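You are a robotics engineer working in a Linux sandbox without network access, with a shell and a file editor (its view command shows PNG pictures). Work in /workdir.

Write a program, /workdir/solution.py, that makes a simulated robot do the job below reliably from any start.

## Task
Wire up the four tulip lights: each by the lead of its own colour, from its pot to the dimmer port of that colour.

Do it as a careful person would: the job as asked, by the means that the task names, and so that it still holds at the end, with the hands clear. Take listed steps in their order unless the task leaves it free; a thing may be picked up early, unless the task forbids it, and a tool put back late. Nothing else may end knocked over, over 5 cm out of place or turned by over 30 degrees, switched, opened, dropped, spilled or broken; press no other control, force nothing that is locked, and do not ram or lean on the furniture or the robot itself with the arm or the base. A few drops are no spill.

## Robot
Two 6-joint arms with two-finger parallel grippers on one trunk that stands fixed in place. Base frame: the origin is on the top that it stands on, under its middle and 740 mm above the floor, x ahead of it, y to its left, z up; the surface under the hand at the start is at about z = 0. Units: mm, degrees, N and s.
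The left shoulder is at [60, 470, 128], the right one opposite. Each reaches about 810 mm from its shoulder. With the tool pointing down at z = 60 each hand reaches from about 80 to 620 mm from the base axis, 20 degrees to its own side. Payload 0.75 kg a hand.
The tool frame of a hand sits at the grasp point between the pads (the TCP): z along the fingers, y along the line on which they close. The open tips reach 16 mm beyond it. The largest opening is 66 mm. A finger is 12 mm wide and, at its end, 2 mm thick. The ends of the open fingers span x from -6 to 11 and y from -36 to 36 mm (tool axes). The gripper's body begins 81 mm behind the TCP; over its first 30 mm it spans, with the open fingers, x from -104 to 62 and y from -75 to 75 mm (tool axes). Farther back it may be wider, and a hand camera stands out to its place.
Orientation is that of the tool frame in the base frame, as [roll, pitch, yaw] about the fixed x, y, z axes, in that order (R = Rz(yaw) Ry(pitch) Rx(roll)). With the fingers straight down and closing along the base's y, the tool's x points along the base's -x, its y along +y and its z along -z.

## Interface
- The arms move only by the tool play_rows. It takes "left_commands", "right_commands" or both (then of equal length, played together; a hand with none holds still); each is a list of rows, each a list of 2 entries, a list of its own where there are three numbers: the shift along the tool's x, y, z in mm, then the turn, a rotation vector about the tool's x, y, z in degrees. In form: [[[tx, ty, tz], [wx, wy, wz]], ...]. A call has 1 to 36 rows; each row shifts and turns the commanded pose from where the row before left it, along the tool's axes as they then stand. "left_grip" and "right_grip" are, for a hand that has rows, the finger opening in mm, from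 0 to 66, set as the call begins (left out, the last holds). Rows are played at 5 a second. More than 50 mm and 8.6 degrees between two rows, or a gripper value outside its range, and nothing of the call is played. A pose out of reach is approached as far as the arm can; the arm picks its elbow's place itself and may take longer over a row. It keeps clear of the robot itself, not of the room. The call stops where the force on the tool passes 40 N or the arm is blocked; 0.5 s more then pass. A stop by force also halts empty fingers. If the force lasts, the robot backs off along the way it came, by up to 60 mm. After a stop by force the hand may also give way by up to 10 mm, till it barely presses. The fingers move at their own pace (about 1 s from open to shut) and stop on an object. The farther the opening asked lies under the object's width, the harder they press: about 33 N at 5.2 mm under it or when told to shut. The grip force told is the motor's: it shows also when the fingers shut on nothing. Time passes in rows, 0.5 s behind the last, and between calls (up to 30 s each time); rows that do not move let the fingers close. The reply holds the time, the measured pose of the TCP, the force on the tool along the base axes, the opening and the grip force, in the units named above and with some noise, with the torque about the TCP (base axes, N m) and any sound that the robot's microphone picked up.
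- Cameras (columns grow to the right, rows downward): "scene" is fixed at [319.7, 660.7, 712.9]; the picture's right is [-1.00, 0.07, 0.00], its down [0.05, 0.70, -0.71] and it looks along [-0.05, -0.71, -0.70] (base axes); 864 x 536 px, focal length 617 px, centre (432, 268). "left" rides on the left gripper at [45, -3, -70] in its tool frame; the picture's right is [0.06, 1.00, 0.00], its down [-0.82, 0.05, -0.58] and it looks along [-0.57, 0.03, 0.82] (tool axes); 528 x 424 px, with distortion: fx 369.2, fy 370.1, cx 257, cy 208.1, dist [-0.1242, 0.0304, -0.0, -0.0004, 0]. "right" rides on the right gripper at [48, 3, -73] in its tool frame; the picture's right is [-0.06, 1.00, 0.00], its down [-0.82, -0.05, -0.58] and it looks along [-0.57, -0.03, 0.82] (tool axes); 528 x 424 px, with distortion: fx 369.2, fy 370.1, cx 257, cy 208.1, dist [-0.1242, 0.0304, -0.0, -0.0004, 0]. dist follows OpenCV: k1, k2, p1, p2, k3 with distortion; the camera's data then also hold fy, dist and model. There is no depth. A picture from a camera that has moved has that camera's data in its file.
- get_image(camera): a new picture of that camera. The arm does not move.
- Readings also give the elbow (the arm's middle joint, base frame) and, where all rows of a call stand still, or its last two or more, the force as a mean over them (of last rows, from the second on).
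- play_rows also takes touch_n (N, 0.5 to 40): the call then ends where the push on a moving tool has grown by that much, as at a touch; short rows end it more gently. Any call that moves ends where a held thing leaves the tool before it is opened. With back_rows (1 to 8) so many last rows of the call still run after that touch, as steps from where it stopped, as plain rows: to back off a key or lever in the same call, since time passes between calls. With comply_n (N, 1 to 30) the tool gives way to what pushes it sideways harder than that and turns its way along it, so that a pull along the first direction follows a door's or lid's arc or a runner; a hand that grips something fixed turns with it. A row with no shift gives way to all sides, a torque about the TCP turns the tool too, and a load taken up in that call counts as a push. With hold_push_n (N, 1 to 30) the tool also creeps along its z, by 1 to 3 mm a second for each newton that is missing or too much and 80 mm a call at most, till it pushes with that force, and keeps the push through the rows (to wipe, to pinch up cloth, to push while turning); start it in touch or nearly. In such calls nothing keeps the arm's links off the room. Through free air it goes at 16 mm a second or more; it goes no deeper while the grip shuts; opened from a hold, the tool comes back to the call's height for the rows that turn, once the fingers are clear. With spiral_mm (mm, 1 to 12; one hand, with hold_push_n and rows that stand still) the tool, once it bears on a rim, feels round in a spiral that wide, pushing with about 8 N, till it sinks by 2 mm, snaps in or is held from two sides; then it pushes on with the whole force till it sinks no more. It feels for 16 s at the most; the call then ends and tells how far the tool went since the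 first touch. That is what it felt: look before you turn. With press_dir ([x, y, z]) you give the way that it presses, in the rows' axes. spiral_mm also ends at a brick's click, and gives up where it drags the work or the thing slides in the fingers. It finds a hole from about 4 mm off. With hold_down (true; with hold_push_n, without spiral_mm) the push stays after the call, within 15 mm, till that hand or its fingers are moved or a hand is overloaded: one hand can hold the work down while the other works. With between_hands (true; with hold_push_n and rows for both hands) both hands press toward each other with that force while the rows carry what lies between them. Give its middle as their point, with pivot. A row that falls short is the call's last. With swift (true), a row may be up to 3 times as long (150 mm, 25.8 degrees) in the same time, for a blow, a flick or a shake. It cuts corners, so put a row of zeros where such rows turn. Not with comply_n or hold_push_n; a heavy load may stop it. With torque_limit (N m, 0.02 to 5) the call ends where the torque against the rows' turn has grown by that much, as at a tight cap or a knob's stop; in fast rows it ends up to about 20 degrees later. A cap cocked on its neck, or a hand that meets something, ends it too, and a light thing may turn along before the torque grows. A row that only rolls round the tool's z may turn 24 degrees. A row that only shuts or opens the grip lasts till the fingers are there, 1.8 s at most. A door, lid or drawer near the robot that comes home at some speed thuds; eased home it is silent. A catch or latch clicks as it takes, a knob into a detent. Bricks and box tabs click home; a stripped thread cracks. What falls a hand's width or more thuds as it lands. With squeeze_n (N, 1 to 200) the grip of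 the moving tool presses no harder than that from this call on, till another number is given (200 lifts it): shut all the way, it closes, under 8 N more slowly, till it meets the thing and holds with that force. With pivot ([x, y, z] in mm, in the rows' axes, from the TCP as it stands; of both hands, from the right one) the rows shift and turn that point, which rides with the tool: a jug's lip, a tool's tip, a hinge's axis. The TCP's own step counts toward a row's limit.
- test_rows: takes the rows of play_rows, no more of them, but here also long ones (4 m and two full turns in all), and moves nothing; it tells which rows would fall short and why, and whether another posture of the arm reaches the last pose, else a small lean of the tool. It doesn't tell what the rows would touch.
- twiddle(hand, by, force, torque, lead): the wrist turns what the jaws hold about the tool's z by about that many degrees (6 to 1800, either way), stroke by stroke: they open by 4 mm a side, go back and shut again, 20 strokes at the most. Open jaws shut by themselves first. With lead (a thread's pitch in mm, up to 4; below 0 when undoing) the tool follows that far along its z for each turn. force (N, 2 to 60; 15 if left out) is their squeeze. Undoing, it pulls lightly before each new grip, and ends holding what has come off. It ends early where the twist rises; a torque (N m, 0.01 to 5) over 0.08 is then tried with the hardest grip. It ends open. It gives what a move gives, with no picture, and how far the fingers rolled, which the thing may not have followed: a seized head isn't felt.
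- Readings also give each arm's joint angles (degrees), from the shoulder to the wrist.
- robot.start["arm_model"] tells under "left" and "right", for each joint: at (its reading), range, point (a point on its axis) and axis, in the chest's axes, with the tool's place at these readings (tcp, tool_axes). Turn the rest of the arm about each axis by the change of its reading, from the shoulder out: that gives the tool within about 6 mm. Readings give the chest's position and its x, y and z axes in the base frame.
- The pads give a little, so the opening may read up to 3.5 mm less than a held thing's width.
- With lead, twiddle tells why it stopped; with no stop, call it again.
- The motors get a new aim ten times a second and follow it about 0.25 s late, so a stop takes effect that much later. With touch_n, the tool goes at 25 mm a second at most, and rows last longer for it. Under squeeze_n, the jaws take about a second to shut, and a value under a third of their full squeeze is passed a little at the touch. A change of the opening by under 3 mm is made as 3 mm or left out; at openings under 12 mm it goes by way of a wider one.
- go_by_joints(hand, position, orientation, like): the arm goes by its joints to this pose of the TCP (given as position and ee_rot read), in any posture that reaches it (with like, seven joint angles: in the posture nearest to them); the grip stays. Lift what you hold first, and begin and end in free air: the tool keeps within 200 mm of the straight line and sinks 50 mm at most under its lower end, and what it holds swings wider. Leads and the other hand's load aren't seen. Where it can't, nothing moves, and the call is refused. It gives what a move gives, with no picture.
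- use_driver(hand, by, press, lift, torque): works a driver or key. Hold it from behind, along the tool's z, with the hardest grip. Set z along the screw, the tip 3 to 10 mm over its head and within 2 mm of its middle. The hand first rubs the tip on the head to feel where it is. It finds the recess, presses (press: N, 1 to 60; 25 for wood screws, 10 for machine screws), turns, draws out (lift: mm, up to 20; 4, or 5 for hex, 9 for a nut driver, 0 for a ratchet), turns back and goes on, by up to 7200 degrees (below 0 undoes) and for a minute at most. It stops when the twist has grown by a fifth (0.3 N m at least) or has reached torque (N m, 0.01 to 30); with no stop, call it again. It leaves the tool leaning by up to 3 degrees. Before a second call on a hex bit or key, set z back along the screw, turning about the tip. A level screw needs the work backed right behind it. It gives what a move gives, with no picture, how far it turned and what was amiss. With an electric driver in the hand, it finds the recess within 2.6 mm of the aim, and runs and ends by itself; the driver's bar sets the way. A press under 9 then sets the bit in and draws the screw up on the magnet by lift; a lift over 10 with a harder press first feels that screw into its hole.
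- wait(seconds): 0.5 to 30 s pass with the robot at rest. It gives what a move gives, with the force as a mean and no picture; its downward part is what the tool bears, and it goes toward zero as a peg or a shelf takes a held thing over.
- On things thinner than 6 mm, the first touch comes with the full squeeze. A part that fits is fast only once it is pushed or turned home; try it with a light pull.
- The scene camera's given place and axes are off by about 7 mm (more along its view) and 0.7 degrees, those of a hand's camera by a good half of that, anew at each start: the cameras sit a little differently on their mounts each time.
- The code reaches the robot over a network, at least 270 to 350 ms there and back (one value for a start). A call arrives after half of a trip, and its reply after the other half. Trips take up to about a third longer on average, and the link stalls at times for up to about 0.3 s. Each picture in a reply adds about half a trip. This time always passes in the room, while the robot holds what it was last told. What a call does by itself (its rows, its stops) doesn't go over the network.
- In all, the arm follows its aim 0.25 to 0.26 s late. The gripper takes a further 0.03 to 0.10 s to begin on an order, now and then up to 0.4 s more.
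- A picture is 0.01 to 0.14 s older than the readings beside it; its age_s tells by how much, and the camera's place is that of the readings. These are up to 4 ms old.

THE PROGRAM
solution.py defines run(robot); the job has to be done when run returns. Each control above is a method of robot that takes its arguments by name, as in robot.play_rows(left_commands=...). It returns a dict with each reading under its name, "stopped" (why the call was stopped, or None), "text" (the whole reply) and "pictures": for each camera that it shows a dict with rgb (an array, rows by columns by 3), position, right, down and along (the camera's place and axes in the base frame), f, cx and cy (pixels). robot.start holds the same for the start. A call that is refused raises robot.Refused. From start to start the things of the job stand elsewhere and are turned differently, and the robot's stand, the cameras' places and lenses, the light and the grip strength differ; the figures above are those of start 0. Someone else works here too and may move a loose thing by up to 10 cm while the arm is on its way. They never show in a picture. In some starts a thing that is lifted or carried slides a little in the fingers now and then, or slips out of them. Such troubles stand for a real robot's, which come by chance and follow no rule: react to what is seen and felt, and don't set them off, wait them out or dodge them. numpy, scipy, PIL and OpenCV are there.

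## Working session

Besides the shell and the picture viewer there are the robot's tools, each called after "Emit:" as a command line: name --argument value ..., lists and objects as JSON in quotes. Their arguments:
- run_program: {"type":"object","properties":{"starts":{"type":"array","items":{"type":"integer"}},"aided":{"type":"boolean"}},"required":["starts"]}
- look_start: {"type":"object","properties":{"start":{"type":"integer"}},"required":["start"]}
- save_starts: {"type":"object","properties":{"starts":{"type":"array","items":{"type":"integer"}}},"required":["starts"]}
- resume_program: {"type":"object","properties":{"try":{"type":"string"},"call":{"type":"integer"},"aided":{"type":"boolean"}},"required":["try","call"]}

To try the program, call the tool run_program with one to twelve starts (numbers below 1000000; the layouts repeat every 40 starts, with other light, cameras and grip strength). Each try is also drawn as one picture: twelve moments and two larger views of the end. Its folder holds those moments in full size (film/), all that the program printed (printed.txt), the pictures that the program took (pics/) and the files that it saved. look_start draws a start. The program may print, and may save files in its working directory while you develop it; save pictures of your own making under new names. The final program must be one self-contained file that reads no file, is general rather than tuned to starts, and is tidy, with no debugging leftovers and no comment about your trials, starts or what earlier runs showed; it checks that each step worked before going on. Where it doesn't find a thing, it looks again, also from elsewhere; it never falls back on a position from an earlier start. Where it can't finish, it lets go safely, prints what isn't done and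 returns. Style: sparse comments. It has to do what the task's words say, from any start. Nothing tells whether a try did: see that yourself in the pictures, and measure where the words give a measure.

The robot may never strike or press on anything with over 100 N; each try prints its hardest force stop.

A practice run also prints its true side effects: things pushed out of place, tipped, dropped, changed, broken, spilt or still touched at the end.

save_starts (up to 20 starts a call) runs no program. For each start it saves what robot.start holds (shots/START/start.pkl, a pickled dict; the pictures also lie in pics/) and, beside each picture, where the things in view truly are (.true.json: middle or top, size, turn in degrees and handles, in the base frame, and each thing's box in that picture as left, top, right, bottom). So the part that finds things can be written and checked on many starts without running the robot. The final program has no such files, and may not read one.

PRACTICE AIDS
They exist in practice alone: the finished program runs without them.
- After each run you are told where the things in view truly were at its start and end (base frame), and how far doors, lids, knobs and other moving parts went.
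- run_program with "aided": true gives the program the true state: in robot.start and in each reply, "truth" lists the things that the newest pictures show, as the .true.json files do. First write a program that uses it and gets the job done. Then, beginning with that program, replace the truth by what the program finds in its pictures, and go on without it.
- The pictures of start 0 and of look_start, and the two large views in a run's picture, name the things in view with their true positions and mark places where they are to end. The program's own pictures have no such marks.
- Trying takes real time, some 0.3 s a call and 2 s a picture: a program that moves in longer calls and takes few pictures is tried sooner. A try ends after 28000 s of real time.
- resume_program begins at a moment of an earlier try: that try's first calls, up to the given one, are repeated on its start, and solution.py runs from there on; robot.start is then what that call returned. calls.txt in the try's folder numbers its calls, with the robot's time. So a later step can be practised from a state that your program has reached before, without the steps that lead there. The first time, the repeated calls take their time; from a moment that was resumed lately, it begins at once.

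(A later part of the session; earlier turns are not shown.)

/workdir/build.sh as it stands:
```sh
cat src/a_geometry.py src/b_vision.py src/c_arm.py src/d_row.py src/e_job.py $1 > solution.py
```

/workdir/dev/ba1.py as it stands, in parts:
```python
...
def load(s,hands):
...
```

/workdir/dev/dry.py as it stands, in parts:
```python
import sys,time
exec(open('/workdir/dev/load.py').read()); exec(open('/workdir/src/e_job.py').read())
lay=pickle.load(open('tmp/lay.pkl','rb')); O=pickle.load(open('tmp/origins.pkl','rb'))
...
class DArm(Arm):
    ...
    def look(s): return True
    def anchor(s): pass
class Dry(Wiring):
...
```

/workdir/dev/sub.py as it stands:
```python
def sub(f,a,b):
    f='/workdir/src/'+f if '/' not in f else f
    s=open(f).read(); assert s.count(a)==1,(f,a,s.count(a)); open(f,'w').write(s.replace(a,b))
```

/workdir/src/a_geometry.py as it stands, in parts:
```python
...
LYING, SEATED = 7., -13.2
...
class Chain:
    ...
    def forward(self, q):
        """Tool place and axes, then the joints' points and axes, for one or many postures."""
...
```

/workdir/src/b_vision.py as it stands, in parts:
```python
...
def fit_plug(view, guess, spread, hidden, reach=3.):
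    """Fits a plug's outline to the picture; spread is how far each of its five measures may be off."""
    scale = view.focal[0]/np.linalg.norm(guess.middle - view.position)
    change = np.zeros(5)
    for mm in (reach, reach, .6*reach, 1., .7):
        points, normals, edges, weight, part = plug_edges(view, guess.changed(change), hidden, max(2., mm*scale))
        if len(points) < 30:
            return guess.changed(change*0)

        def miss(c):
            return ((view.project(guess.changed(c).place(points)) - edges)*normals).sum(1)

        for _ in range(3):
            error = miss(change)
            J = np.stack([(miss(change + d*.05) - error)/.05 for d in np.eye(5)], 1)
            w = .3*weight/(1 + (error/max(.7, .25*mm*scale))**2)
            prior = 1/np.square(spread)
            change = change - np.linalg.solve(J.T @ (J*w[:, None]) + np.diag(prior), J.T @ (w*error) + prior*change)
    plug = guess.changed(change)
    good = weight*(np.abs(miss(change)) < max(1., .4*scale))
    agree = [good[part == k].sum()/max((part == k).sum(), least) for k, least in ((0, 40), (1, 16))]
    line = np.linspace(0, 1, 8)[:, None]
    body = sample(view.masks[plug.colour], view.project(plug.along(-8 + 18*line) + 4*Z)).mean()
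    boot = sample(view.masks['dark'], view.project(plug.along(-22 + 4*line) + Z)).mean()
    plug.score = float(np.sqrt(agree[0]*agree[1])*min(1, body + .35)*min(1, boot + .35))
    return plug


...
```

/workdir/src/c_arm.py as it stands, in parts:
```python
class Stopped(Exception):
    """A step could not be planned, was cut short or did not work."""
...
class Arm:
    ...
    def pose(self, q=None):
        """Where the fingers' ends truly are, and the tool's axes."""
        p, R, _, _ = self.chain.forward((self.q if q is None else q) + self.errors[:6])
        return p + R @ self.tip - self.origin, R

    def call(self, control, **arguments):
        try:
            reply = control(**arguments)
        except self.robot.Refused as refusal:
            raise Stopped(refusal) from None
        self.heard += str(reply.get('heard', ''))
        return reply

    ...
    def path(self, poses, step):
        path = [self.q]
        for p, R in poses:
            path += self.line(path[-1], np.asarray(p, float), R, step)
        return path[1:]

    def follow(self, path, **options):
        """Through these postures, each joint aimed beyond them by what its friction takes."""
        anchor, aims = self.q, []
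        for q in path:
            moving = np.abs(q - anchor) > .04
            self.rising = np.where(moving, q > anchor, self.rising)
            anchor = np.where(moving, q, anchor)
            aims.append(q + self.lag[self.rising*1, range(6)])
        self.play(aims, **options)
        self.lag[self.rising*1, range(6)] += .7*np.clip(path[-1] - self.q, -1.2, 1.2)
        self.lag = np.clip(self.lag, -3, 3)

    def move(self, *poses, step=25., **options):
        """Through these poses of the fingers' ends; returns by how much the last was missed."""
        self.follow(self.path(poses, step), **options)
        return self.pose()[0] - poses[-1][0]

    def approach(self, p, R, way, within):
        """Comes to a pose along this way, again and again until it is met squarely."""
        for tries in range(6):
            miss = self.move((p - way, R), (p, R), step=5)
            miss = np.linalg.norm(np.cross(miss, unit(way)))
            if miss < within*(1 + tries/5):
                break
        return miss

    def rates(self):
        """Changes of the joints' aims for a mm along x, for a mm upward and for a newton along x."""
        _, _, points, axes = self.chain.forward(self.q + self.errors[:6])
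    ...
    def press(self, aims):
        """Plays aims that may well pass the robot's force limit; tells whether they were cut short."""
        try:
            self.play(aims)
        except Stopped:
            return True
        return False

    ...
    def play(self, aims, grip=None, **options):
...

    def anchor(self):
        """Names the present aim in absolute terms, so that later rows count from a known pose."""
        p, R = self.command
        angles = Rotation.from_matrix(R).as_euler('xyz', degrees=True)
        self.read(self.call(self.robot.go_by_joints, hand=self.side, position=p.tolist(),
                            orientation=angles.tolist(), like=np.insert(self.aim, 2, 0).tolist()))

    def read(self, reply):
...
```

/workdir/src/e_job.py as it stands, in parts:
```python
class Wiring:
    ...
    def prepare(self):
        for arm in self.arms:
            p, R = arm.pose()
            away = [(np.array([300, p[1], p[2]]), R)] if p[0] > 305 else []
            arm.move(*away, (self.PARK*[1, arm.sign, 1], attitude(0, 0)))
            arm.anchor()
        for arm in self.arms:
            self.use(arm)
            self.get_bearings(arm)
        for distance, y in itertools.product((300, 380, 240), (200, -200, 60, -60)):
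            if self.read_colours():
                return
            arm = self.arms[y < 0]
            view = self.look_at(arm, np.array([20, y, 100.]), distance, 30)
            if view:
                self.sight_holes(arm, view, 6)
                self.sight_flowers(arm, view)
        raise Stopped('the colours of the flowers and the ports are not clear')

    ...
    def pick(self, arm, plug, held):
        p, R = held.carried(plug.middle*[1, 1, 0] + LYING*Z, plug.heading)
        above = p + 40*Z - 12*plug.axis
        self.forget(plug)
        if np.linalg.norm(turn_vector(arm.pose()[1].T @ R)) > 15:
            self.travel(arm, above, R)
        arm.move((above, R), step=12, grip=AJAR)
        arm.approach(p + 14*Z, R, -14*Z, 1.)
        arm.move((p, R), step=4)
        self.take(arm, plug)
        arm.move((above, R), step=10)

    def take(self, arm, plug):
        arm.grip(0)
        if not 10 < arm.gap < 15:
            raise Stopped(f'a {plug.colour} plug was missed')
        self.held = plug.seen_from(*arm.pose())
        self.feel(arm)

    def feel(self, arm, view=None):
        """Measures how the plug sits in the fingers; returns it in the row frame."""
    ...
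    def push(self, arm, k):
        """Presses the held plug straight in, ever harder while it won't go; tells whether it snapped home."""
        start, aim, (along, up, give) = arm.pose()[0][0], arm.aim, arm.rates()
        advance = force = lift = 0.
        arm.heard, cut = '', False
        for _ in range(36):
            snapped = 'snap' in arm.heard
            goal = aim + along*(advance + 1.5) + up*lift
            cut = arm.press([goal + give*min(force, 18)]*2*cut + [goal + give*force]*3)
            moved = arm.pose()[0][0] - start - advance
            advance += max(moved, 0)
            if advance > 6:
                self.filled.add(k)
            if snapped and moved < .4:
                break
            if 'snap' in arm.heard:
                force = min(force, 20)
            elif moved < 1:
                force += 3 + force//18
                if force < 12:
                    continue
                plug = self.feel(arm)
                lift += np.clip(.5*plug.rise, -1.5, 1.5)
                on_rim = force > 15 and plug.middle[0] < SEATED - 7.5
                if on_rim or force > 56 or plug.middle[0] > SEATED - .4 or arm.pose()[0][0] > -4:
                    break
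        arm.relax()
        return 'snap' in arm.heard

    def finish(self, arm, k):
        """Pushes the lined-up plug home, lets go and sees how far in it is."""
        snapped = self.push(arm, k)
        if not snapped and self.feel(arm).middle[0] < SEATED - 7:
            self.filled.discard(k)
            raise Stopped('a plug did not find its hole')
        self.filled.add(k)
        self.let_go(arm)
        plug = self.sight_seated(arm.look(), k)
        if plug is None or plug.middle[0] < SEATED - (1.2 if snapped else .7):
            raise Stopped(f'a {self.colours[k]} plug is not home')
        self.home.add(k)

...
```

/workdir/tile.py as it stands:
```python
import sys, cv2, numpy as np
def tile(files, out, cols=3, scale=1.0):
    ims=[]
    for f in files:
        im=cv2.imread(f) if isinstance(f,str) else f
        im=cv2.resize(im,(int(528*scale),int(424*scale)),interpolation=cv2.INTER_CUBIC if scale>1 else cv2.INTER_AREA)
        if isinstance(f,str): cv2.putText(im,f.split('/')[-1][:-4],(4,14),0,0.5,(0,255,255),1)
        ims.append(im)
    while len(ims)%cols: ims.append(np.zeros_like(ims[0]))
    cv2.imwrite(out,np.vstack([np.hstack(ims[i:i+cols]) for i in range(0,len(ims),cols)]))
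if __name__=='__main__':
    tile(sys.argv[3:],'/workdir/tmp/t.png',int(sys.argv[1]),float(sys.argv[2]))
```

```bash
cd /workdir/runs/017_start1 && grep -v '^\[.*holes\|plugs' log.txt | sed -n '/=== connect 7/,/=== connect 4/p' | cut -c1-150 | head -60; grep -n 'heard' log.txt; grep -n '===\|search' log.txt | cut -c1-120
```

```text
[209 v55] === connect 7 blue [ -82.2 -285.4    6.9] h6.0 r-1.2 s0.91  0.0
[212 v56] examined blue [ -82.1 -285.4    6.8] h6.0 r-0.3 s0.90 T[-2.2  1.4 -0.1] h6 r0
[212 v56] pick right Held(colour='blue', middle=array([ 0.85,  0.  , -4.53]), tilt=30)
[214 v56]   approach 0.36
[217 v57]   held [ 0.6 -0.1 -5.2] 30.4 gap 12.6 | blue [ -82.9 -283.9    7.1] h6.2 r-0.5 s0.86 T[-2.4  0.9 -0.4] h6 r0
[221 v58]   mouth 7 [-0.01 -0.18]
[221 v58]   held [ 0.5 -0.1 -5.2] 30.1 gap 12.6 | blue [ -44.4 -249.2   45.8] h0.1 r0.2 s0.90 T[-1.9  1.2  0.1] h0 r0
[225 v58]   approach 0.76
[226 v59]   held [ 0.5 -0.1 -5.2] 30.0 gap 12.6 | blue [ -25.8 -249.7   44.4] h0.1 r-0.2 s0.89 T[-2.5  0.7 -0.5] h0 r0
[227 v59]   push adv 0.0 F 0.0 lift 0.0 at [ -21.  -248.8   40.6] [-8. -8.  1.] 
[228 v59]   push adv 1.8 F 0.0 lift 0.0 at [ -19.6 -249.9   40.6] [-9. -8.  2.] 
[229 v59]   push adv 3.2 F 0.0 lift 0.0 at [ -18.9 -249.8   40.9] [-10.  -8.   2.] 
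[230 v59]   push adv 3.9 F 3.0 lift 0.0 at [ -17.8 -249.8   40.7] [-13.  -9.   3.] 
[231 v59]   push adv 5.0 F 3.0 lift 0.0 at [ -17.5 -249.8   40.7] [-13.  -8.   3.] 
[232 v59]   push adv 5.3 F 6.0 lift 0.0 at [ -16.4 -249.5   40.7] [-16. -11.   3.] 
[233 v59]   push adv 6.4 F 6.0 lift 0.0 at [ -16.  -249.5   40.7] [-19. -12.   2.] 
[234 v59]   push adv 6.8 F 9.0 lift 0.0 at [ -15.6 -249.8   40.7] [-21. -12.   2.] 
[235 v60]   held [ 0.5 -0.1 -5.2] 30.0 gap 12.6 | blue [ -18.6 -249.6   45.3] h-0.2 r-0.4 s0.89 T[-1.8  0.6 -0.4] h0 r0
[236 v60]   push adv 7.1 F 12.0 lift -0.2 at [ -15.1 -249.7   40.6] [-22. -11.   3.] 
[237 v61]   held [ 0.5 -0.1 -5.3] 30.0 gap 12.6 | blue [ -18.1 -249.6   45.3] h-0.3 r-0.4 s0.87 T[-2.3  0.5 -0.4] h0 r0
[238 v61]   push adv 7.7 F 15.0 lift -0.4 at [ -12.7 -249.6   40.4] [-25. -10.   2.] 
[239 v61]   push adv 10.1 F 15.0 lift -0.4 at [ -12.1 -249.6   40.6] [-23.  -8.   0.] 
[240 v62]   held [ 0.5 -0.1 -5.2] 30.0 gap 12.6 | blue [ -15.  -249.6   45.3] h-0.1 r-0.2 s0.87 T[-2.3  0.6 -0.4] h0 r0
[241 v62]   push adv 10.7 F 18.0 lift -0.4 at [ -10.6 -249.7   40.6] [-25.  -5.   4.] 
[242 v62]   push adv 12.2 F 18.0 lift -0.4 at [ -10.6 -249.6   40.6] [-29.  -7.   7.] 
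[243 v63]   held [ 0.6 -0.1 -5.3] 30.0 gap 12.6 | blue [ -13.6 -249.9   45.3] h0.0 r-0.3 s0.88 T[-1.7  0.9 -0.4] h0 r0
[244 v63]   push adv 12.2 F 22.0 lift -0.6 at [ -10.5 -249.6   40.6] [-33.  -9.   5.] 
[245 v64]   held [ 0.6 -0.1 -5.3] 29.9 gap 12.6 | blue [ -13.5 -249.8   45.1] h0.1 r-0.3 s0.87 T[-1.8  0.8 -0.2] h0 r0
[246 v64] pushed False
[247 v65]   held [ 0.6 -0.  -5.4] 29.9 gap 12.6 | blue [ -13.6 -249.9   45.2] h0.1 r-0.3 s0.87 T[-1.7  0.9 -0.3] h0 r0
[250 v66] seated 7 blue [ -13.1 -249.8   45.2] h0.0 r-0.2 s0.91 T[-2.2  0.7 -0.3] h0 r0
[250 v66] === connect 4 blue [ -89.4 -214.2    6.9] h5.8 r-0.2 s0.93  0.0
52:   >> 66 heard: snap
84:   >> 106 heard: snap
111:   >> 138 heard: snap
157:   >> 188 heard: snap
161:   >> 191 heard: pop
236:   >> 281 heard: snap
264:   >> 319 heard: snap
294:   >> 356 heard: snap
336:   >> 412 heard: snap
26:[31 v11] === connect 1 white [-37.3  84.2   7. ] h-7.7 r-0.5 s0.92  0.0
58:[72 v20] === connect 6 yellow [ -57.5 -137.1    6.8] h15.6 r-1.1 s0.94  0.0
89:[111 v29] === connect 2 yellow [-78.3 -68.    6.9] h16.9 r-1.2 s0.90  0.0
116:[143 v36] === connect 5 white [-47.6  13.5   7.1] h-8.3 r0.1 s0.99  0.0
166:[193 v52] === reseat 5 None None
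172:[196 v53] === connect 0 red [-91.5 267.    6.9] h-5.3 r-1.0 s0.94  0.0
181:[207 v54] search
183:[209 v55] === connect 7 blue [ -82.2 -285.4    6.9] h6.0 r-1.2 s0.91  0.0
216:[250 v66] === connect 4 blue [ -89.4 -214.2    6.9] h5.8 r-0.2 s0.93  0.0
242:[287 v72] === connect 3 red [-98.1 195.5   6.9] h-5.2 r-0.9 s0.94  0.0
269:[324 v79] === connect 0 red [-91.2 266.1   7. ] h-11.2 r0.1 s1.00  0.0
300:[362 v87] search
303:[366 v89] === connect 5 white [-71.5 -81.6   7. ] h-55.6 r-0.1 s0.79  0.0
312:[383 v91] === connect 5 white [-75. -75.   7.] h-55.9 r0.0 s0.00  0.0
342:[418 v100] === inspect
351:[429 v104] END home 8 grip 33.8 row [401.  31.  -2.] real 745s | c1 L F22 | c6 R F22 | c2 L F15 | c5 L F53 nomouth x
```

```bash
cd /workdir && ls runs/017_start1/v0{87,88,89,90,91,92,93}* && python3 tile.py 3 1 runs/017_start1/v0{89,90,91,92,93,99}* && python3 - <<'EOF'
import pickle,numpy as np
np.set_printoptions(precision=2,suppress=True,linewidth=200)
V,log,moves,fingers,states=pickle.load(open('runs/017_start1/views.pkl','rb'))
for n in range(368,392):
    name,k,r=log[n-1]
    if name!='get_image': print(n,len(k['right_commands']),k.get('right_grip'),r['right_position'],r['right_ft_force'],r['right_finger_gap'])
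EOF
```

```text
runs/017_start1/v087_finish.jpg
runs/017_start1/v088_look_at_search.jpg
runs/017_start1/v089_look_at_search.jpg
runs/017_start1/v090_look_at_examine.jpg
runs/017_start1/v091_feel_take.jpg
runs/017_start1/v092_look_at_examine.jpg
runs/017_start1/v093_feel_take.jpg
368 19 66.0 [307.0, -21.3, 58.9] [2.4, 4.2, 4.5] 65.9
370 4 22.0 [321.3, -40.4, 62.7] [-5.8, -17.0, 0.3] 21.7
371 8 None [328.9, -54.4, 33.7] [1.5, 5.0, 4.1] 21.7
372 6 None [326.4, -51.9, 32.4] [2.9, 4.5, 5.4] 21.7
373 6 None [327.7, -56.3, 26.8] [4.7, 10.3, 2.6] 21.7
374 8 None [327.0, -55.1, 30.5] [3.8, 10.6, 3.0] 21.7
375 7 None [326.6, -52.5, 32.3] [3.4, 9.6, 3.1] 21.7
376 4 None [328.0, -52.2, 24.9] [0.4, 3.7, 5.4] 21.7
377 2 0 [328.1, -52.3, 24.6] [-1.2, 1.8, 7.9] 12.5
379 4 None [320.4, -44.7, 52.2] [-2.8, -6.8, -5.7] 12.5
380 5 None [324.5, -46.0, 51.5] [1.5, 5.2, 4.3] 12.5
381 6 None [324.7, -47.2, 27.3] [1.2, 4.6, 4.2] 12.5
382 2 22.0 [324.5, -47.2, 27.0] [2.2, 5.6, 1.0] 22.5
383 7 None [301.7, -30.8, 58.8] [-1.3, -6.3, -6.5] 22.5
384 6 66.0 [305.1, -16.4, 60.8] [2.0, 3.9, 4.6] 65.9
386 3 22.0 [316.9, -35.9, 59.9] [-8.1, -22.3, -1.6] 22.4
387 7 None [324.7, -47.4, 32.8] [1.2, 4.9, 4.7] 22.4
388 4 None [324.5, -47.1, 19.2] [0.5, 3.2, 4.2] 22.4
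389 2 0 [324.6, -47.3, 18.4] [2.4, 8.4, 8.0] 12.5
391 5 None [317.6, -38.8, 53.8] [0.7, -2.0, -7.1] 12.5
```

View /workdir/tmp/t.png

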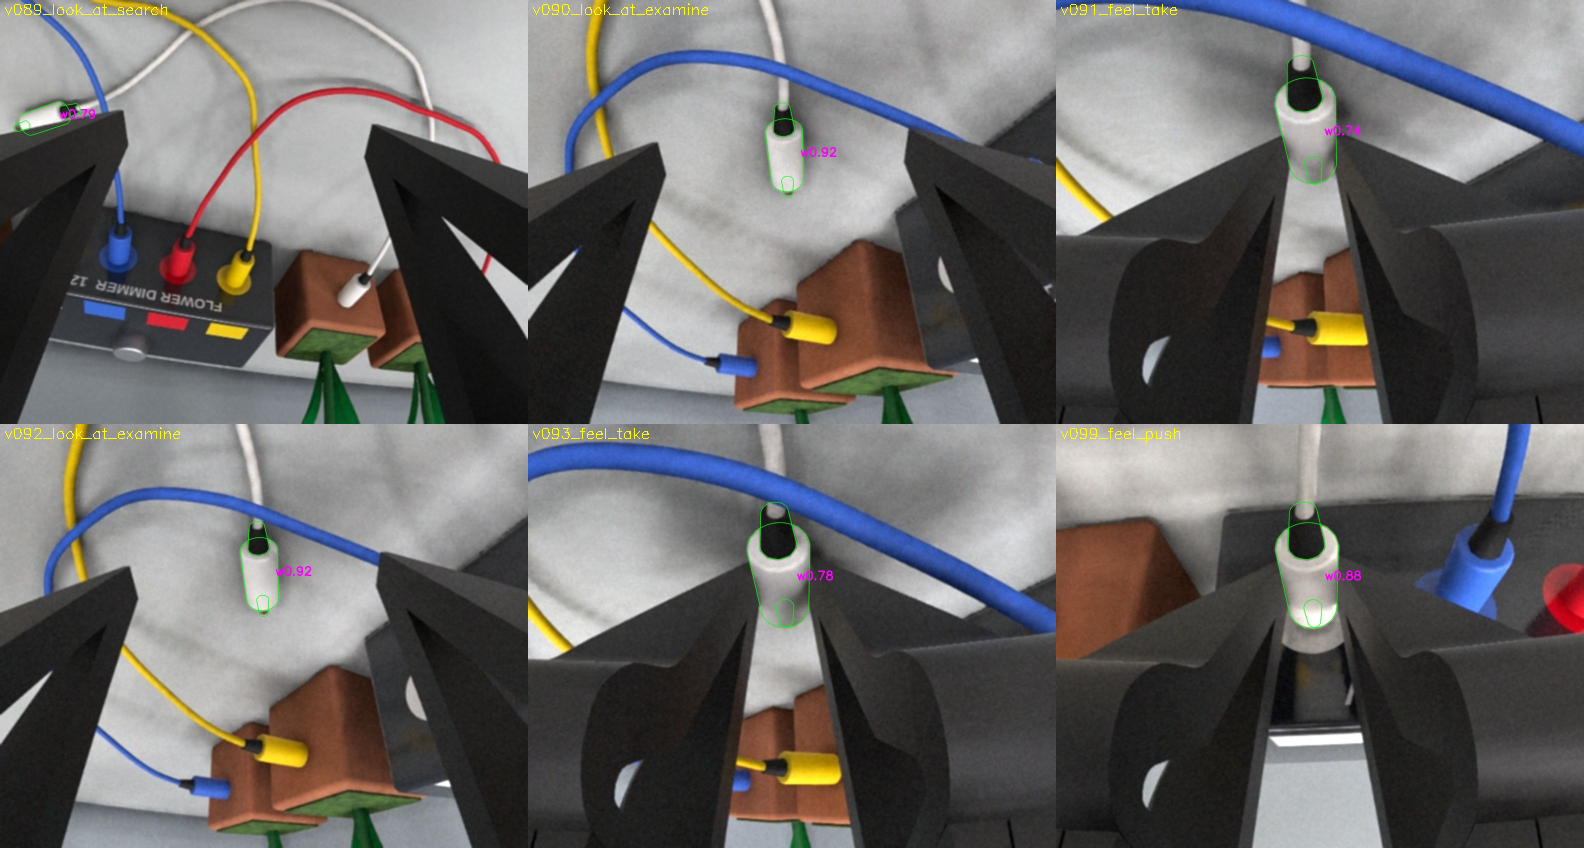

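```bash
cd /workdir && cat > tmp/a.py <<'EOF'
exec(open('/workdir/dev/sub.py').read())
E='src/e_job.py'; C='src/c_arm.py'
sub(C,'''        self.play(aims, **options)
        self.lag[''','''        self.play(aims, **options)
        if np.linalg.norm(self.pose()[0] - self.pose(path[-1])[0]) > 22:
            self.anchor(self.q)
            raise Stopped('the hand did not get where it was sent')
        self.lag[''')
sub(C,'''            if miss < within*(1 + tries/5):
                break
        return miss
''','''            if miss < within*(1 + tries/5):
                break
        if miss > 4:
            raise Stopped('the hand is held off its way')
        return miss
''')
sub(C,'''    def anchor(self):
        """Names the present aim in absolute terms, so that later rows count from a known pose."""
        p, R = self.command
        angles = Rotation.from_matrix(R).as_euler('xyz', degrees=True)
        self.read(self.call(self.robot.go_by_joints, hand=self.side, position=p.tolist(),
                            orientation=angles.tolist(), like=np.insert(self.aim, 2, 0).tolist()))
''','''    def anchor(self, aim):
        """Names an aim in absolute terms, so that later rows count from a known pose."""
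        p, R = self.chain.forward(aim)[:2]
        angles = Rotation.from_matrix(R).as_euler('xyz', degrees=True)
        self.read(self.call(self.robot.go_by_joints, hand=self.side, position=p.tolist(),
                            orientation=angles.tolist(), like=np.insert(aim, 2, 0).tolist()))
        self.aim, self.command = aim, (p, R)
''')
sub(E,'''            arm.anchor()
''','''            arm.anchor(arm.aim)
''')
sub(E,'''        arm.move((p, R), step=4)
        self.take(arm, plug)
        arm.move((above''','''        for _ in range(3):
            if abs(arm.move((p, R), step=4)[2]) < 1.5:
                break
        self.take(arm, plug)
        arm.move((above''')
sub(E,'''        """Presses the held plug straight in, ever harder while it won't go; tells whether it snapped home."""''',
'''        """Presses the held plug straight in, ever harder while it won't go; tells whether it snapped home.

        Each press ends lightly, because the robot drops its aim unannounced under a lasting high force.
        """''')
sub(E,'''            cut = arm.press([goal + give*min(force, 18)]*2*cut + [goal + give*force]*3)
''','''            forces = [min(force, 18)]*2*cut + [force]*3 + [force, 9]*(force > 9)
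            cut = arm.press([goal + give*newtons for newtons in forces])
''')
sub(E,'''            if snapped and moved < .4:
''','''            if snapped and moved < .4 or moved < -4:
''')
sub(E,'''        if not snapped and self.feel(arm).middle[0] < SEATED - 7:
''','''        if self.feel(arm).middle[0] < SEATED - 7:
''')
sub('dev/dry.py','def anchor(s): pass','def anchor(s,a): pass')
EOF
python3 tmp/a.py && sh build.sh dev/hooks.py && python3 dev/dry.py plain 0 1
```

```text
(no output)
```

Emit:
run_program --starts '[0,3,25,27]' --aided true

```text
start 0: the program ran to its end; ended at 579 s after 347 calls; force stops 4, the hardest at 40 N; side effects: none; picture: runs/021_start0/film.png
truly, at the start (base frame, mm): red lead middle [308.0, 292.0, 3.0]; red plug middle [422.0, 304.0, 7.0], turned -102.0 degrees; red plug middle [406.0, 234.0, 7.0], turned -102.0 degrees; white lead middle [316.0, 156.0, 3.0]; white plug middle [426.0, 187.0, 7.0], turned -92.0 degrees; white plug middle [424.0, 116.0, 7.0], turned -92.0 degrees; yellow lead middle [245.0, -19.0, 3.0]; yellow plug middle [359.0, -28.0, 7.0], turned -112.0 degrees; yellow plug middle [331.0, -94.0, 7.0], turned -112.0 degrees; blue lead middle [184.0, -159.0, 3.0]; blue plug middle [298.0, -153.0, 7.0], turned -105.0 degrees; blue plug middle [279.0, -222.0, 7.0], turned -105.0 degrees
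truly, at the end (base frame, mm): red lead middle [339.0, 166.0, 21.0]; red plug middle [436.0, 280.0, 45.0], turned -90.0 degrees; red plug middle [436.0, 51.0, 45.0], turned -90.0 degrees; white lead middle [339.0, 76.0, 19.0]; white plug middle [436.0, 185.0, 45.0], turned -89.0 degrees; white plug middle [436.0, -33.0, 45.0], turned -90.0 degrees; yellow lead middle [367.0, -26.0, 31.0]; yellow plug middle [436.0, -125.0, 45.0], turned -90.0 degrees; yellow plug middle [435.0, 92.0, 45.0], turned -89.0 degrees; blue lead middle [340.0, -105.0, 20.0]; blue plug middle [436.0, 9.0, 45.0], turned -90.0 degrees; blue plug middle [436.0, -220.0, 45.0], turned -90.0 degrees
home 8 grip 33.9 row [454.  31.  -4.] real 577s | c1 L F15 | c6 R F15 | c5 L lean-10 F22 | c2 R lean30 F53 | c0 L F9 | c3 L F22 | c7 R F12 | c4 R F15 | inspect

start 3: the program ran to its end; ended at 962 s after 572 calls; force stops 8, the hardest at 47 N; side effects: none; picture: runs/021_start3/film.png
truly, at the start (base frame, mm): red lead middle [293.0, 274.0, 3.0]; red plug middle [397.0, 323.0, 7.0], turned -83.0 degrees; red plug middle [406.0, 252.0, 7.0], turned -83.0 degrees; white lead middle [263.0, 86.0, 3.0]; white plug middle [366.0, 135.0, 7.0], turned -82.0 degrees; white plug middle [376.0, 64.0, 7.0], turned -82.0 degrees; yellow lead middle [214.0, 3.0, 4.0]; yellow plug middle [326.0, 18.0, 7.0], turned -99.0 degrees; yellow plug middle [317.0, -50.0, 7.0], turned -102.0 degrees; blue lead middle [288.0, -71.0, 3.0]; blue plug middle [402.0, -67.0, 7.0], turned -106.0 degrees; blue plug middle [382.0, -136.0, 7.0], turned -106.0 degrees
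truly, at the end (base frame, mm): red lead middle [339.0, 166.0, 24.0]; red plug middle [436.0, 280.0, 45.0], turned -90.0 degrees; red plug middle [436.0, 51.0, 45.0], turned -90.0 degrees; white lead middle [309.0, 137.0, 11.0]; white plug middle [436.0, 185.0, 45.0], turned -90.0 degrees; white plug middle [393.0, 60.0, 7.0], turned -98.0 degrees; yellow lead middle [361.0, -28.0, 33.0]; yellow plug middle [435.0, -124.0, 45.0], turned -92.0 degrees; yellow plug middle [436.0, 93.0, 45.0], turned -89.0 degrees; blue lead middle [341.0, -103.0, 19.0]; blue plug middle [436.0, 9.0, 45.0], turned -90.0 degrees; blue plug middle [436.0, -220.0, 45.0], turned -90.0 degrees
Not done: no plug is known to be home in the white port.
home 7 grip 31.7 row [452.  28.   5.] real 923s | c1 L F9 x1:-14.8 !62:a white plug is not home | r1 x1:-14.4 F53nosnap | c4 R F18 x4:-14.2 | c2 L F12 | c7 R F22nosnap | c6 under7 L lean-30 F15 x6:-14.3 | c5 R35 !283:out of reach | c0 L F9 | c3 L F18 x3:-14.2 search | c5 under36 !377:a white plug is not where it was seen search | c5 under37 !395:a white plug is not where it was seen search | c5 under35 !411:a white plug is not where it was seen search | c5 under36 !423:a white plug is not where it was seen search | c5 under38 !441:a white plug is not where it was seen search | c5 under36 !457:a white plug is not where it was seen search | c5 under35 !469:a white plug is not where it was seen search | c5 under37 !487:a white plug is not where it was seen search | c5 under35 !503:a white plug is not where it was seen search | c5 under37 !515:a white plug is not where it was seen search | c5 under37 !533:a white plug is not where it was seen search | c5 under35 !549:a white plug is not where it was seen search | c5 under36 !561:a white plug is not where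 it was seen search

start 25: the program ran to its end; ended at 522 s after 325 calls; force stops 1, the hardest at 40 N; side effects: none; picture: runs/021_start25/film.png
truly, at the start (base frame, mm): red lead middle [110.0, 80.0, 3.0]; red plug middle [206.0, 142.0, 7.0], turned -75.0 degrees; red plug middle [225.0, 73.0, 7.0], turned -75.0 degrees; white lead middle [197.0, 29.0, 7.0]; white plug middle [313.0, 51.0, 7.0], turned -100.0 degrees; white plug middle [300.0, -19.0, 7.0], turned -100.0 degrees; yellow lead middle [255.0, -135.0, 3.0]; yellow plug middle [364.0, -100.0, 7.0], turned -90.0 degrees; yellow plug middle [363.0, -172.0, 7.0], turned -90.0 degrees; blue lead middle [120.0, -177.0, 3.0]; blue plug middle [235.0, -178.0, 7.0], turned -109.0 degrees; blue plug middle [212.0, -246.0, 7.0], turned -109.0 degrees
truly, at the end (base frame, mm): red lead middle [290.0, 116.0, 20.0]; red plug middle [386.0, 230.0, 45.0], turned -89.0 degrees; red plug middle [386.0, 1.0, 45.0], turned -90.0 degrees; white lead middle [288.0, 32.0, 26.0]; white plug middle [385.0, 135.0, 45.0], turned -90.0 degrees; white plug middle [386.0, -83.0, 45.0], turned -90.0 degrees; yellow lead middle [289.0, -71.0, 18.0]; yellow plug middle [386.0, 43.0, 45.0], turned -89.0 degrees; yellow plug middle [386.0, -175.0, 45.0], turned -90.0 degrees; blue lead middle [290.0, -155.0, 22.0]; blue plug middle [386.0, -41.0, 45.0], turned -90.0 degrees; blue plug middle [386.0, -270.0, 45.0], turned -91.0 degrees
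home 8 grip 33.6 row [396. -16.  -0.] real 621s | c1 L F9 x1:-14.1 | c6 R F12 | c2 R lean10 F38 | c0 L F15 | c3 L F15 | c5 under126 L lean-20 F26 | c7 R F15 | c4 R F12 | inspect

start 27: the program ran to its end; ended at 688 s after 438 calls; force stops 9, the hardest at 49 N; side effects: none; picture: runs/021_start27/film.png
truly, at the start (base frame, mm): red lead middle [142.0, 129.0, 3.0]; red plug middle [246.0, 177.0, 7.0], turned -83.0 degrees; red plug middle [254.0, 106.0, 7.0], turned -83.0 degrees; white lead middle [117.0, -95.0, 3.0]; white plug middle [222.0, -51.0, 7.0], turned -86.0 degrees; white plug middle [228.0, -122.0, 7.0], turned -86.0 degrees; yellow lead middle [208.0, -188.0, 4.0]; yellow plug middle [325.0, -199.0, 7.0], turned -116.0 degrees; yellow plug middle [294.0, -263.0, 7.0], turned -116.0 degrees; blue lead middle [78.0, -252.0, 3.0]; blue plug middle [188.0, -218.0, 7.0], turned -91.0 degrees; blue plug middle [186.0, -290.0, 7.0], turned -91.0 degrees
truly, at the end (base frame, mm): red lead middle [239.0, 16.0, 22.0]; red plug middle [336.0, 130.0, 45.0], turned -90.0 degrees; red plug middle [336.0, -99.0, 45.0], turned -91.0 degrees; white lead middle [239.0, -72.0, 20.0]; white plug middle [336.0, 35.0, 45.0], turned -90.0 degrees; white plug middle [336.0, -183.0, 45.0], turned -91.0 degrees; yellow lead middle [275.0, -187.0, 34.0]; yellow plug middle [336.0, -275.0, 45.0], turned 94.0 degrees; yellow plug middle [335.0, -58.0, 45.0], turned -87.0 degrees; blue lead middle [242.0, -263.0, 19.0]; blue plug middle [336.0, -141.0, 45.0], turned -90.0 degrees; blue plug middle [336.0, -370.0, 45.0], turned -90.0 degrees
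Not done: no plug is known to be home in the blue port.
home 7 grip 33.9 row [ 352. -122.    2.] real 812s | c1 L F26 | c2 R F12 | c0 L F15 | c7 R F9 | c4 R F15 | c6 R F22 | c5 under9 R F53 x5:-16.8 !298:a white plug is not home | r5 x5:-16.4 F30nosnap | c3 R F18 | inspect x2:-14.2 nomouth x4:None | r4 nomouth x4:None !377:no blue plug is seen in its socket | r4 nomouth x4:None !379:no blue plug is seen in its socket | r4 nomouth x4:None !381:no blue plug is seen in its socket | r4 nomouth x4:None !384:no blue plug is seen in its socket | r4 nomouth x4:None !386:no blue plug is seen in its socket | r4 nomouth x4:None !388:no blue plug is seen in its socket | r4 nomouth x4:None !391:no blue plug is seen in its socket | r4 nomouth x4:None !393:no blue plug is seen in its socket | r4 nomouth x4:None !395:no blue plug is seen in its socket | r4 nomouth x4:None !398:no blue plug is seen in its socket | r4 nomouth x4:None !400:no blue plug is seen in its socket | r4 nomouth x4:None !402:no blue plug is seen in its socket | r4 nomouth x4:None !405:no blue plug is seen in its socket | r4 nomouth x4:None !407:no blue plug is seen in its socket | r4 nomouth x4:None !409:no blue plug is seen in its socket | r4 nomouth x4:None !412:no blue plug is seen in its socket | r4 nomouth x4:None !414:no blue plug is seen in its socket | r4 nomouth x4:None !416:no blue plug is seen in its socket | r4 nomouth x4:None !419:no blue plug is seen in its socket | r4 nomouth x4:None !421:no blue plug is seen in its socket | r4 nomouth x4:None !423:no blue plug is seen in its socket | r4 nomouth x4:None !426:no blue plug is seen in its socket | r4 nomouth x4:None !428:no blue plug is seen in its socket | r4 nomouth x4:None !430:no blue plug is seen in its socket | r4 nomouth x4:None !433:no blue plug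 is seen in its socket | r4 nomouth x4:None !435:no blue plug is seen in its socket | r4 nomouth x4:None !437:no blue plug is seen in its socket
```

View /workdir/runs/021_start3/film.png

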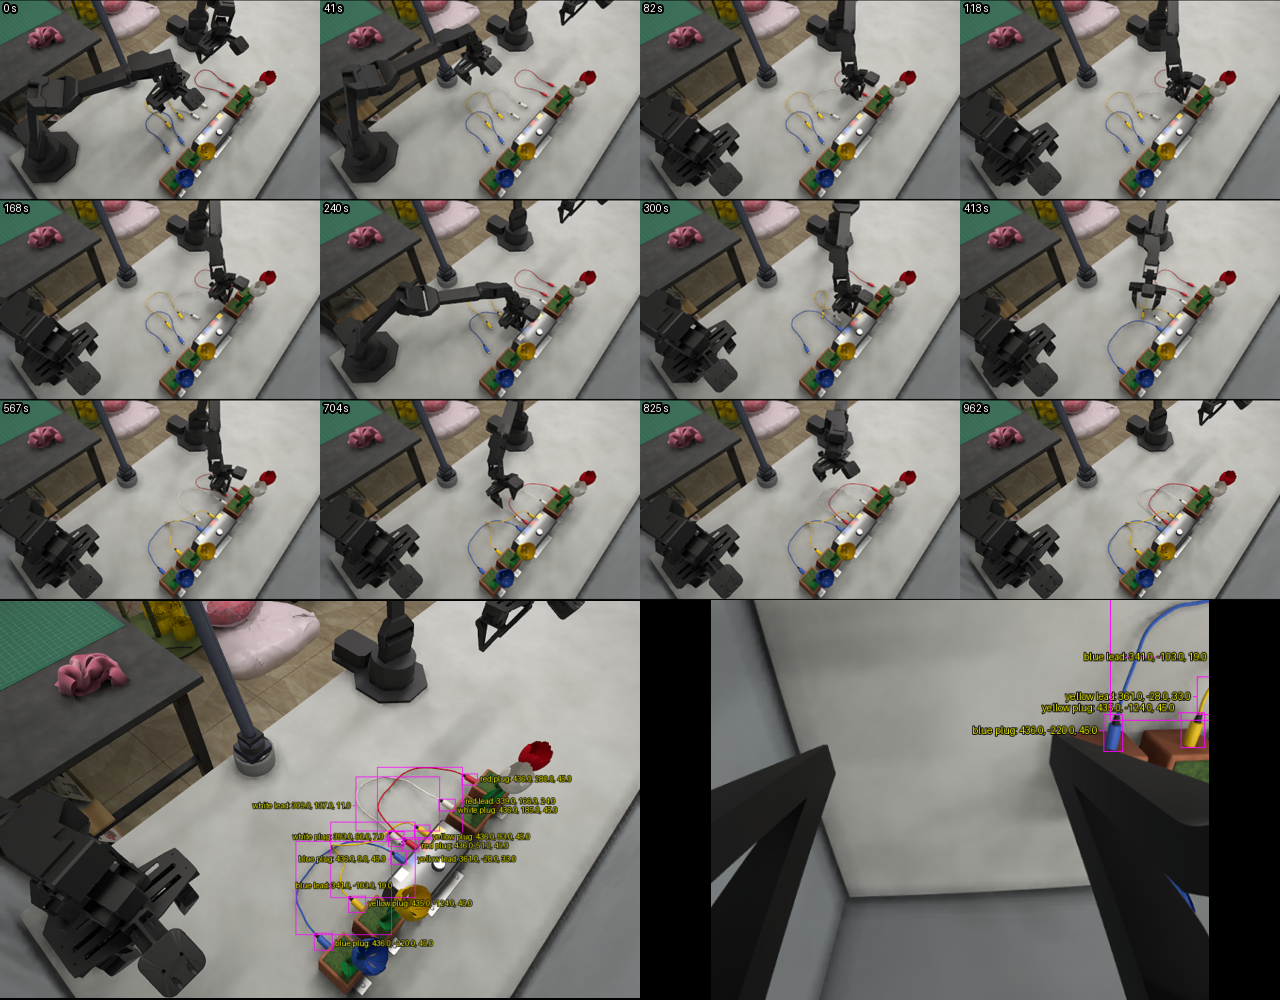

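```bash
cd /workdir/runs/021_start3 && sed -n '1,/=== connect 4/p' log.txt | cut -c1-200 | grep -v 'held \[' | head -100
```

```text
[9 v1]   holes 3:[-1.7  0.8] 2:[-1.4  0.2] 4:[-2.1  1.5] 5:[-2.4  2. ] 1:[-1.  -1.1]
[11 v2]   holes 3:[6.3 1.5] 2:[6.3 1.5]
[13 v3]   holes 3:[ 1.4 -2.4] 2:[ 1.3 -2.5] 4:[ 1.4 -2.2] 0:[ 2.  -2.9] 1:[ 1.5 -2.8]
[15 v4]   holes 1:[0.9 0.1] 0:[0.8 0.3]
[17 v5]   holes 0:[ 0.8 -0.6] 1:[ 0.4 -0.8]
[17 v5]   plugs y[-133.  -80.]-11 0.93 | y[-123.  -12.]-8 0.93 | b[ -67. -165.]-17 0.93 | b[-47. -97.]-16 0.90 | w[-73.  35.]10 0.82
[17 v5]   plugs y[-132.  -79.]-12 0.83 | y[-122.  -12.]-10 0.82 | w[-73.  35.]7 0.88 | w[-83. 106.]8 0.87
[17 v5]   plugs 
[17 v5]   plugs r[-52. 293.]8 0.91 | r[-43. 222.]8 0.87
[17 v5]   plugs r[-43. 222.]7 0.94 | r[-53. 293.]7 0.94
[17 v5]   plugs r[-52. 292.]8 0.95 | r[-43. 222.]8 0.94
[17 v5] bearings left [ -1.25  -0.69  -0.15   4.13   0.33  -1.15   0.31   2.64  -0.98   0.06   0.21   0.16 450.04  28.15   2.81] [ 3.69  0.86 17.05] [  0.28 -18.22  99.76]
[23 v7]   holes 3:[-0.6 -0.5] 4:[-0.7 -0.5] 5:[-0.8 -0.5] 6:[-0.7 -0.4]
[25 v8]   holes 4:[ 0.9 -3.3] 5:[ 1.2 -3.4]
[27 v9]   holes 3:[0.2 0.9] 4:[-0.   0.9] 5:[0.  0.8] 7:[0.7 0.7] 6:[0.2 0.7]
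[29 v10]   holes 6:[-0.1  0.2] 7:[-0.3  0.3]
[31 v11]   holes 5:[-0.6  0.4] 7:[0.5 0.2] 6:[-0.1  0.3]
[31 v11]   plugs y[-123.  -11.]-8 0.91 | y[-132.  -80.]-11 0.91 | b[-47. -97.]-16 0.90 | b[ -67. -166.]-18 0.88 | w[-73.  35.]9 0.79
[31 v11]   plugs y[-132.  -80.]-11 0.93 | b[-47. -97.]-16 0.93 | y[-122.  -12.]-8 0.92 | b[ -67. -166.]-17 0.91
[31 v11]   plugs b[-47. -97.]-16 0.93
[31 v11]   plugs b[-47. -97.]-15 0.91
[31 v11]   plugs y[-132.  -80.]-11 0.97
[31 v11]   plugs 
[31 v11] bearings right [  0.23  -0.    -0.09  -0.53  -2.35   0.08   2.42  -2.78  -3.22  -0.23   0.08   0.03 459.15  28.81   0.02] [ 2.75 -0.81 16.75] [ -4.08 -12.78 102.25]
[31 v11] colours rwyrbwyb [0.72 1.   3.   5.   5.   5.   0.95 0.75]
[31 v11] === connect 1 white [-82.6 105.6   6.9] h8.2 r-0.9 s0.87  0.0
[34 v12]   holes 2:[-0.3  0. ] 1:[-0.3 -0. ]
[34 v12]   plugs w[-84. 105.]8 0.80
[34 v12] examined white [-83.6 105.2   6.9] h8.1 r0.1 s0.80 T[-0.7  1.5 -2.9] h8 r0
[34 v12] pick left Held(colour='white', middle=array([ 0.85,  0.  , -4.53]), tilt=30)
[36 v12]   approach 0.77
[43 v14]   mouth 1 [-0.28  0.29]
[45 v14]   approach 0.50
[47 v15]   push adv 0.0 F 0.0 lift 0.0 at [-21.6 154.7  40.1] [-9.  8.  2.] 
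[48 v15]   push adv 1.5 F 0.0 lift 0.0 at [-20.4 154.7  39.9] [-8.  7.  1.] 
[49 v15]   push adv 2.8 F 0.0 lift 0.0 at [-19.3 155.4  40.1] [-7.  6.  2.] 
[50 v15]   push adv 3.9 F 0.0 lift 0.0 at [-18.5 155.2  40.5] [-9.  9.  1.] 
[51 v15]   push adv 4.6 F 3.0 lift 0.0 at [-16.5 155.2  40.5] [-12.  10.  -0.] 
[52 v15]   push adv 6.6 F 3.0 lift 0.0 at [-15.5 155.1  40.5] [-15.  12.   1.] 
[53 v15]   push adv 7.6 F 6.0 lift 0.0 at [-14.6 155.1  40.5] [-16.  10.   2.] 
[54 v15]   push adv 8.5 F 9.0 lift 0.0 at [-12.6 155.1  40.4] [-19.  12.   1.] 
[55 v15]   push adv 10.5 F 9.0 lift 0.0 at [-11.6 155.3  40.6] [-19.  11.   2.] 
   >> 56 heard: snap
[56 v15]   push adv 11.5 F 9.0 lift 0.0 at [-10.1 155.4  40.7] [-20.  11.   2.] 
[57 v15]   push adv 13.1 F 9.0 lift 0.0 at [-10.  155.4  40.7] [-23.  12.   3.] 
[58 v15] pushed True
[62 v17] seated 1 white [-14.8 154.9  45.3] h0.0 r0.9 s0.92 T[ 0.7  2.  -3.5] h0 r1
[62 v17] connect STOPPED a white plug is not home
[62 v17] recover
[62 v17] === reseat 1 None None
[64 v18] seated 1 white [-14.4 155.   45.1] h0.1 r1.4 s0.90 T[ 0.3  2.  -3.3] h0 r1
[71 v18]   approach 1.62
[74 v19]   push adv 0.0 F 0.0 lift 0.0 at [-15.2 155.1  42.2] [-12.  12.   4.] 
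[75 v19]   push adv 0.6 F 3.0 lift 0.0 at [-15.3 155.   42.1] [-12.   5.   7.] 
[76 v19]   push adv 0.6 F 6.0 lift 0.0 at [-15.1 154.9  42.2] [-16.   6.   7.] 
[77 v19]   push adv 0.6 F 9.0 lift 0.0 at [-15.2 154.9  42.2] [-19.   9.   5.] 
[79 v20]   push adv 0.6 F 12.0 lift 0.9 at [-15.2 154.8  42.3] [-17.   6.   6.] 
[81 v21]   push adv 0.6 F 15.0 lift 1.6 at [-15.  154.8  42.3] [-12.   4.   6.] 
[83 v22]   push adv 0.7 F 18.0 lift 2.2 at [-14.9 154.9  42.5] [-14.   4.   5.] 
[85 v23]   push adv 0.8 F 22.0 lift 2.8 at [-14.6 155.   42.5] [-12.  -1.   4.] 
[87 v24]   push adv 1.2 F 26.0 lift 3.1 at [-14.5 155.   42.5] [-17.   6.   4.] 
[89 v25]   push adv 1.3 F 30.0 lift 3.4 at [-12.  155.   43.1] [-16.   7.   0.] 
[90 v25]   push adv 3.8 F 30.0 lift 3.4 at [ -8.7 155.2  44.2] [-9.  3.  1.] 
[91 v25]   push adv 7.1 F 30.0 lift 3.4 at [ -8.2 155.4  44.4] [-15.   8.  -2.] 
   >> 93 stopped in row 4 (left hand): the force on the tool passed its limit at 40 N (the readings are from after the 
[93 v26]   push adv 7.6 F 34.0 lift 3.5 at [ -4.7 155.2  45.8] [-2.  3. -4.] CUT
   >> 94 stopped in row 5 (left hand): the force on the tool passed its limit at 40 N (the readings are from after the 
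[94 v26]   push adv 11.1 F 34.0 lift 3.5 at [ -4.7 155.2  45.8] [-0.  3. -4.] CUT
   >> 96 stopped in row 5 (left hand): the force on the tool passed its limit at 40 N (the readings are from after the 
[96 v27]   push adv 11.1 F 38.0 lift 3.4 at [ -4.7 155.2  45.8] [-1.  3. -2.] CUT
   >> 98 stopped in row 5 (left hand): the force on the tool passed its limit at 42 N (the readings are from after the 
[98 v28]   push adv 11.1 F 43.0 lift 3.3 at [ -4.7 155.2  45.8] [-1.  3. -4.] CUT
   >> 100 stopped in row 5 (left hand): the force on the tool passed its limit at 44 N (the readings are from after the 
[100 v29]   push adv 11.1 F 48.0 lift 3.1 at [ -4.7 155.2  45.8] [-1.  3. -3.] CUT
   >> 102 stopped in row 5 (left hand): the force on the tool passed its limit at 47 N (the readings are from after the 
[102 v30]   push adv 11.1 F 53.0 lift 2.9 at [ -4.7 155.2  45.8] [-0.  4. -3.] CUT
[104 v31] pushed False
[108 v33] seated 1 white [-13.8 154.6  45.1] h0.3 r-0.1 s0.94 T[-0.3  2.4 -3.4] h0 r0
[108 v33] === connect 4 blue [-46.7 -96.9   6.9] h-14.8 r-0.9 s0.91  0.0
```

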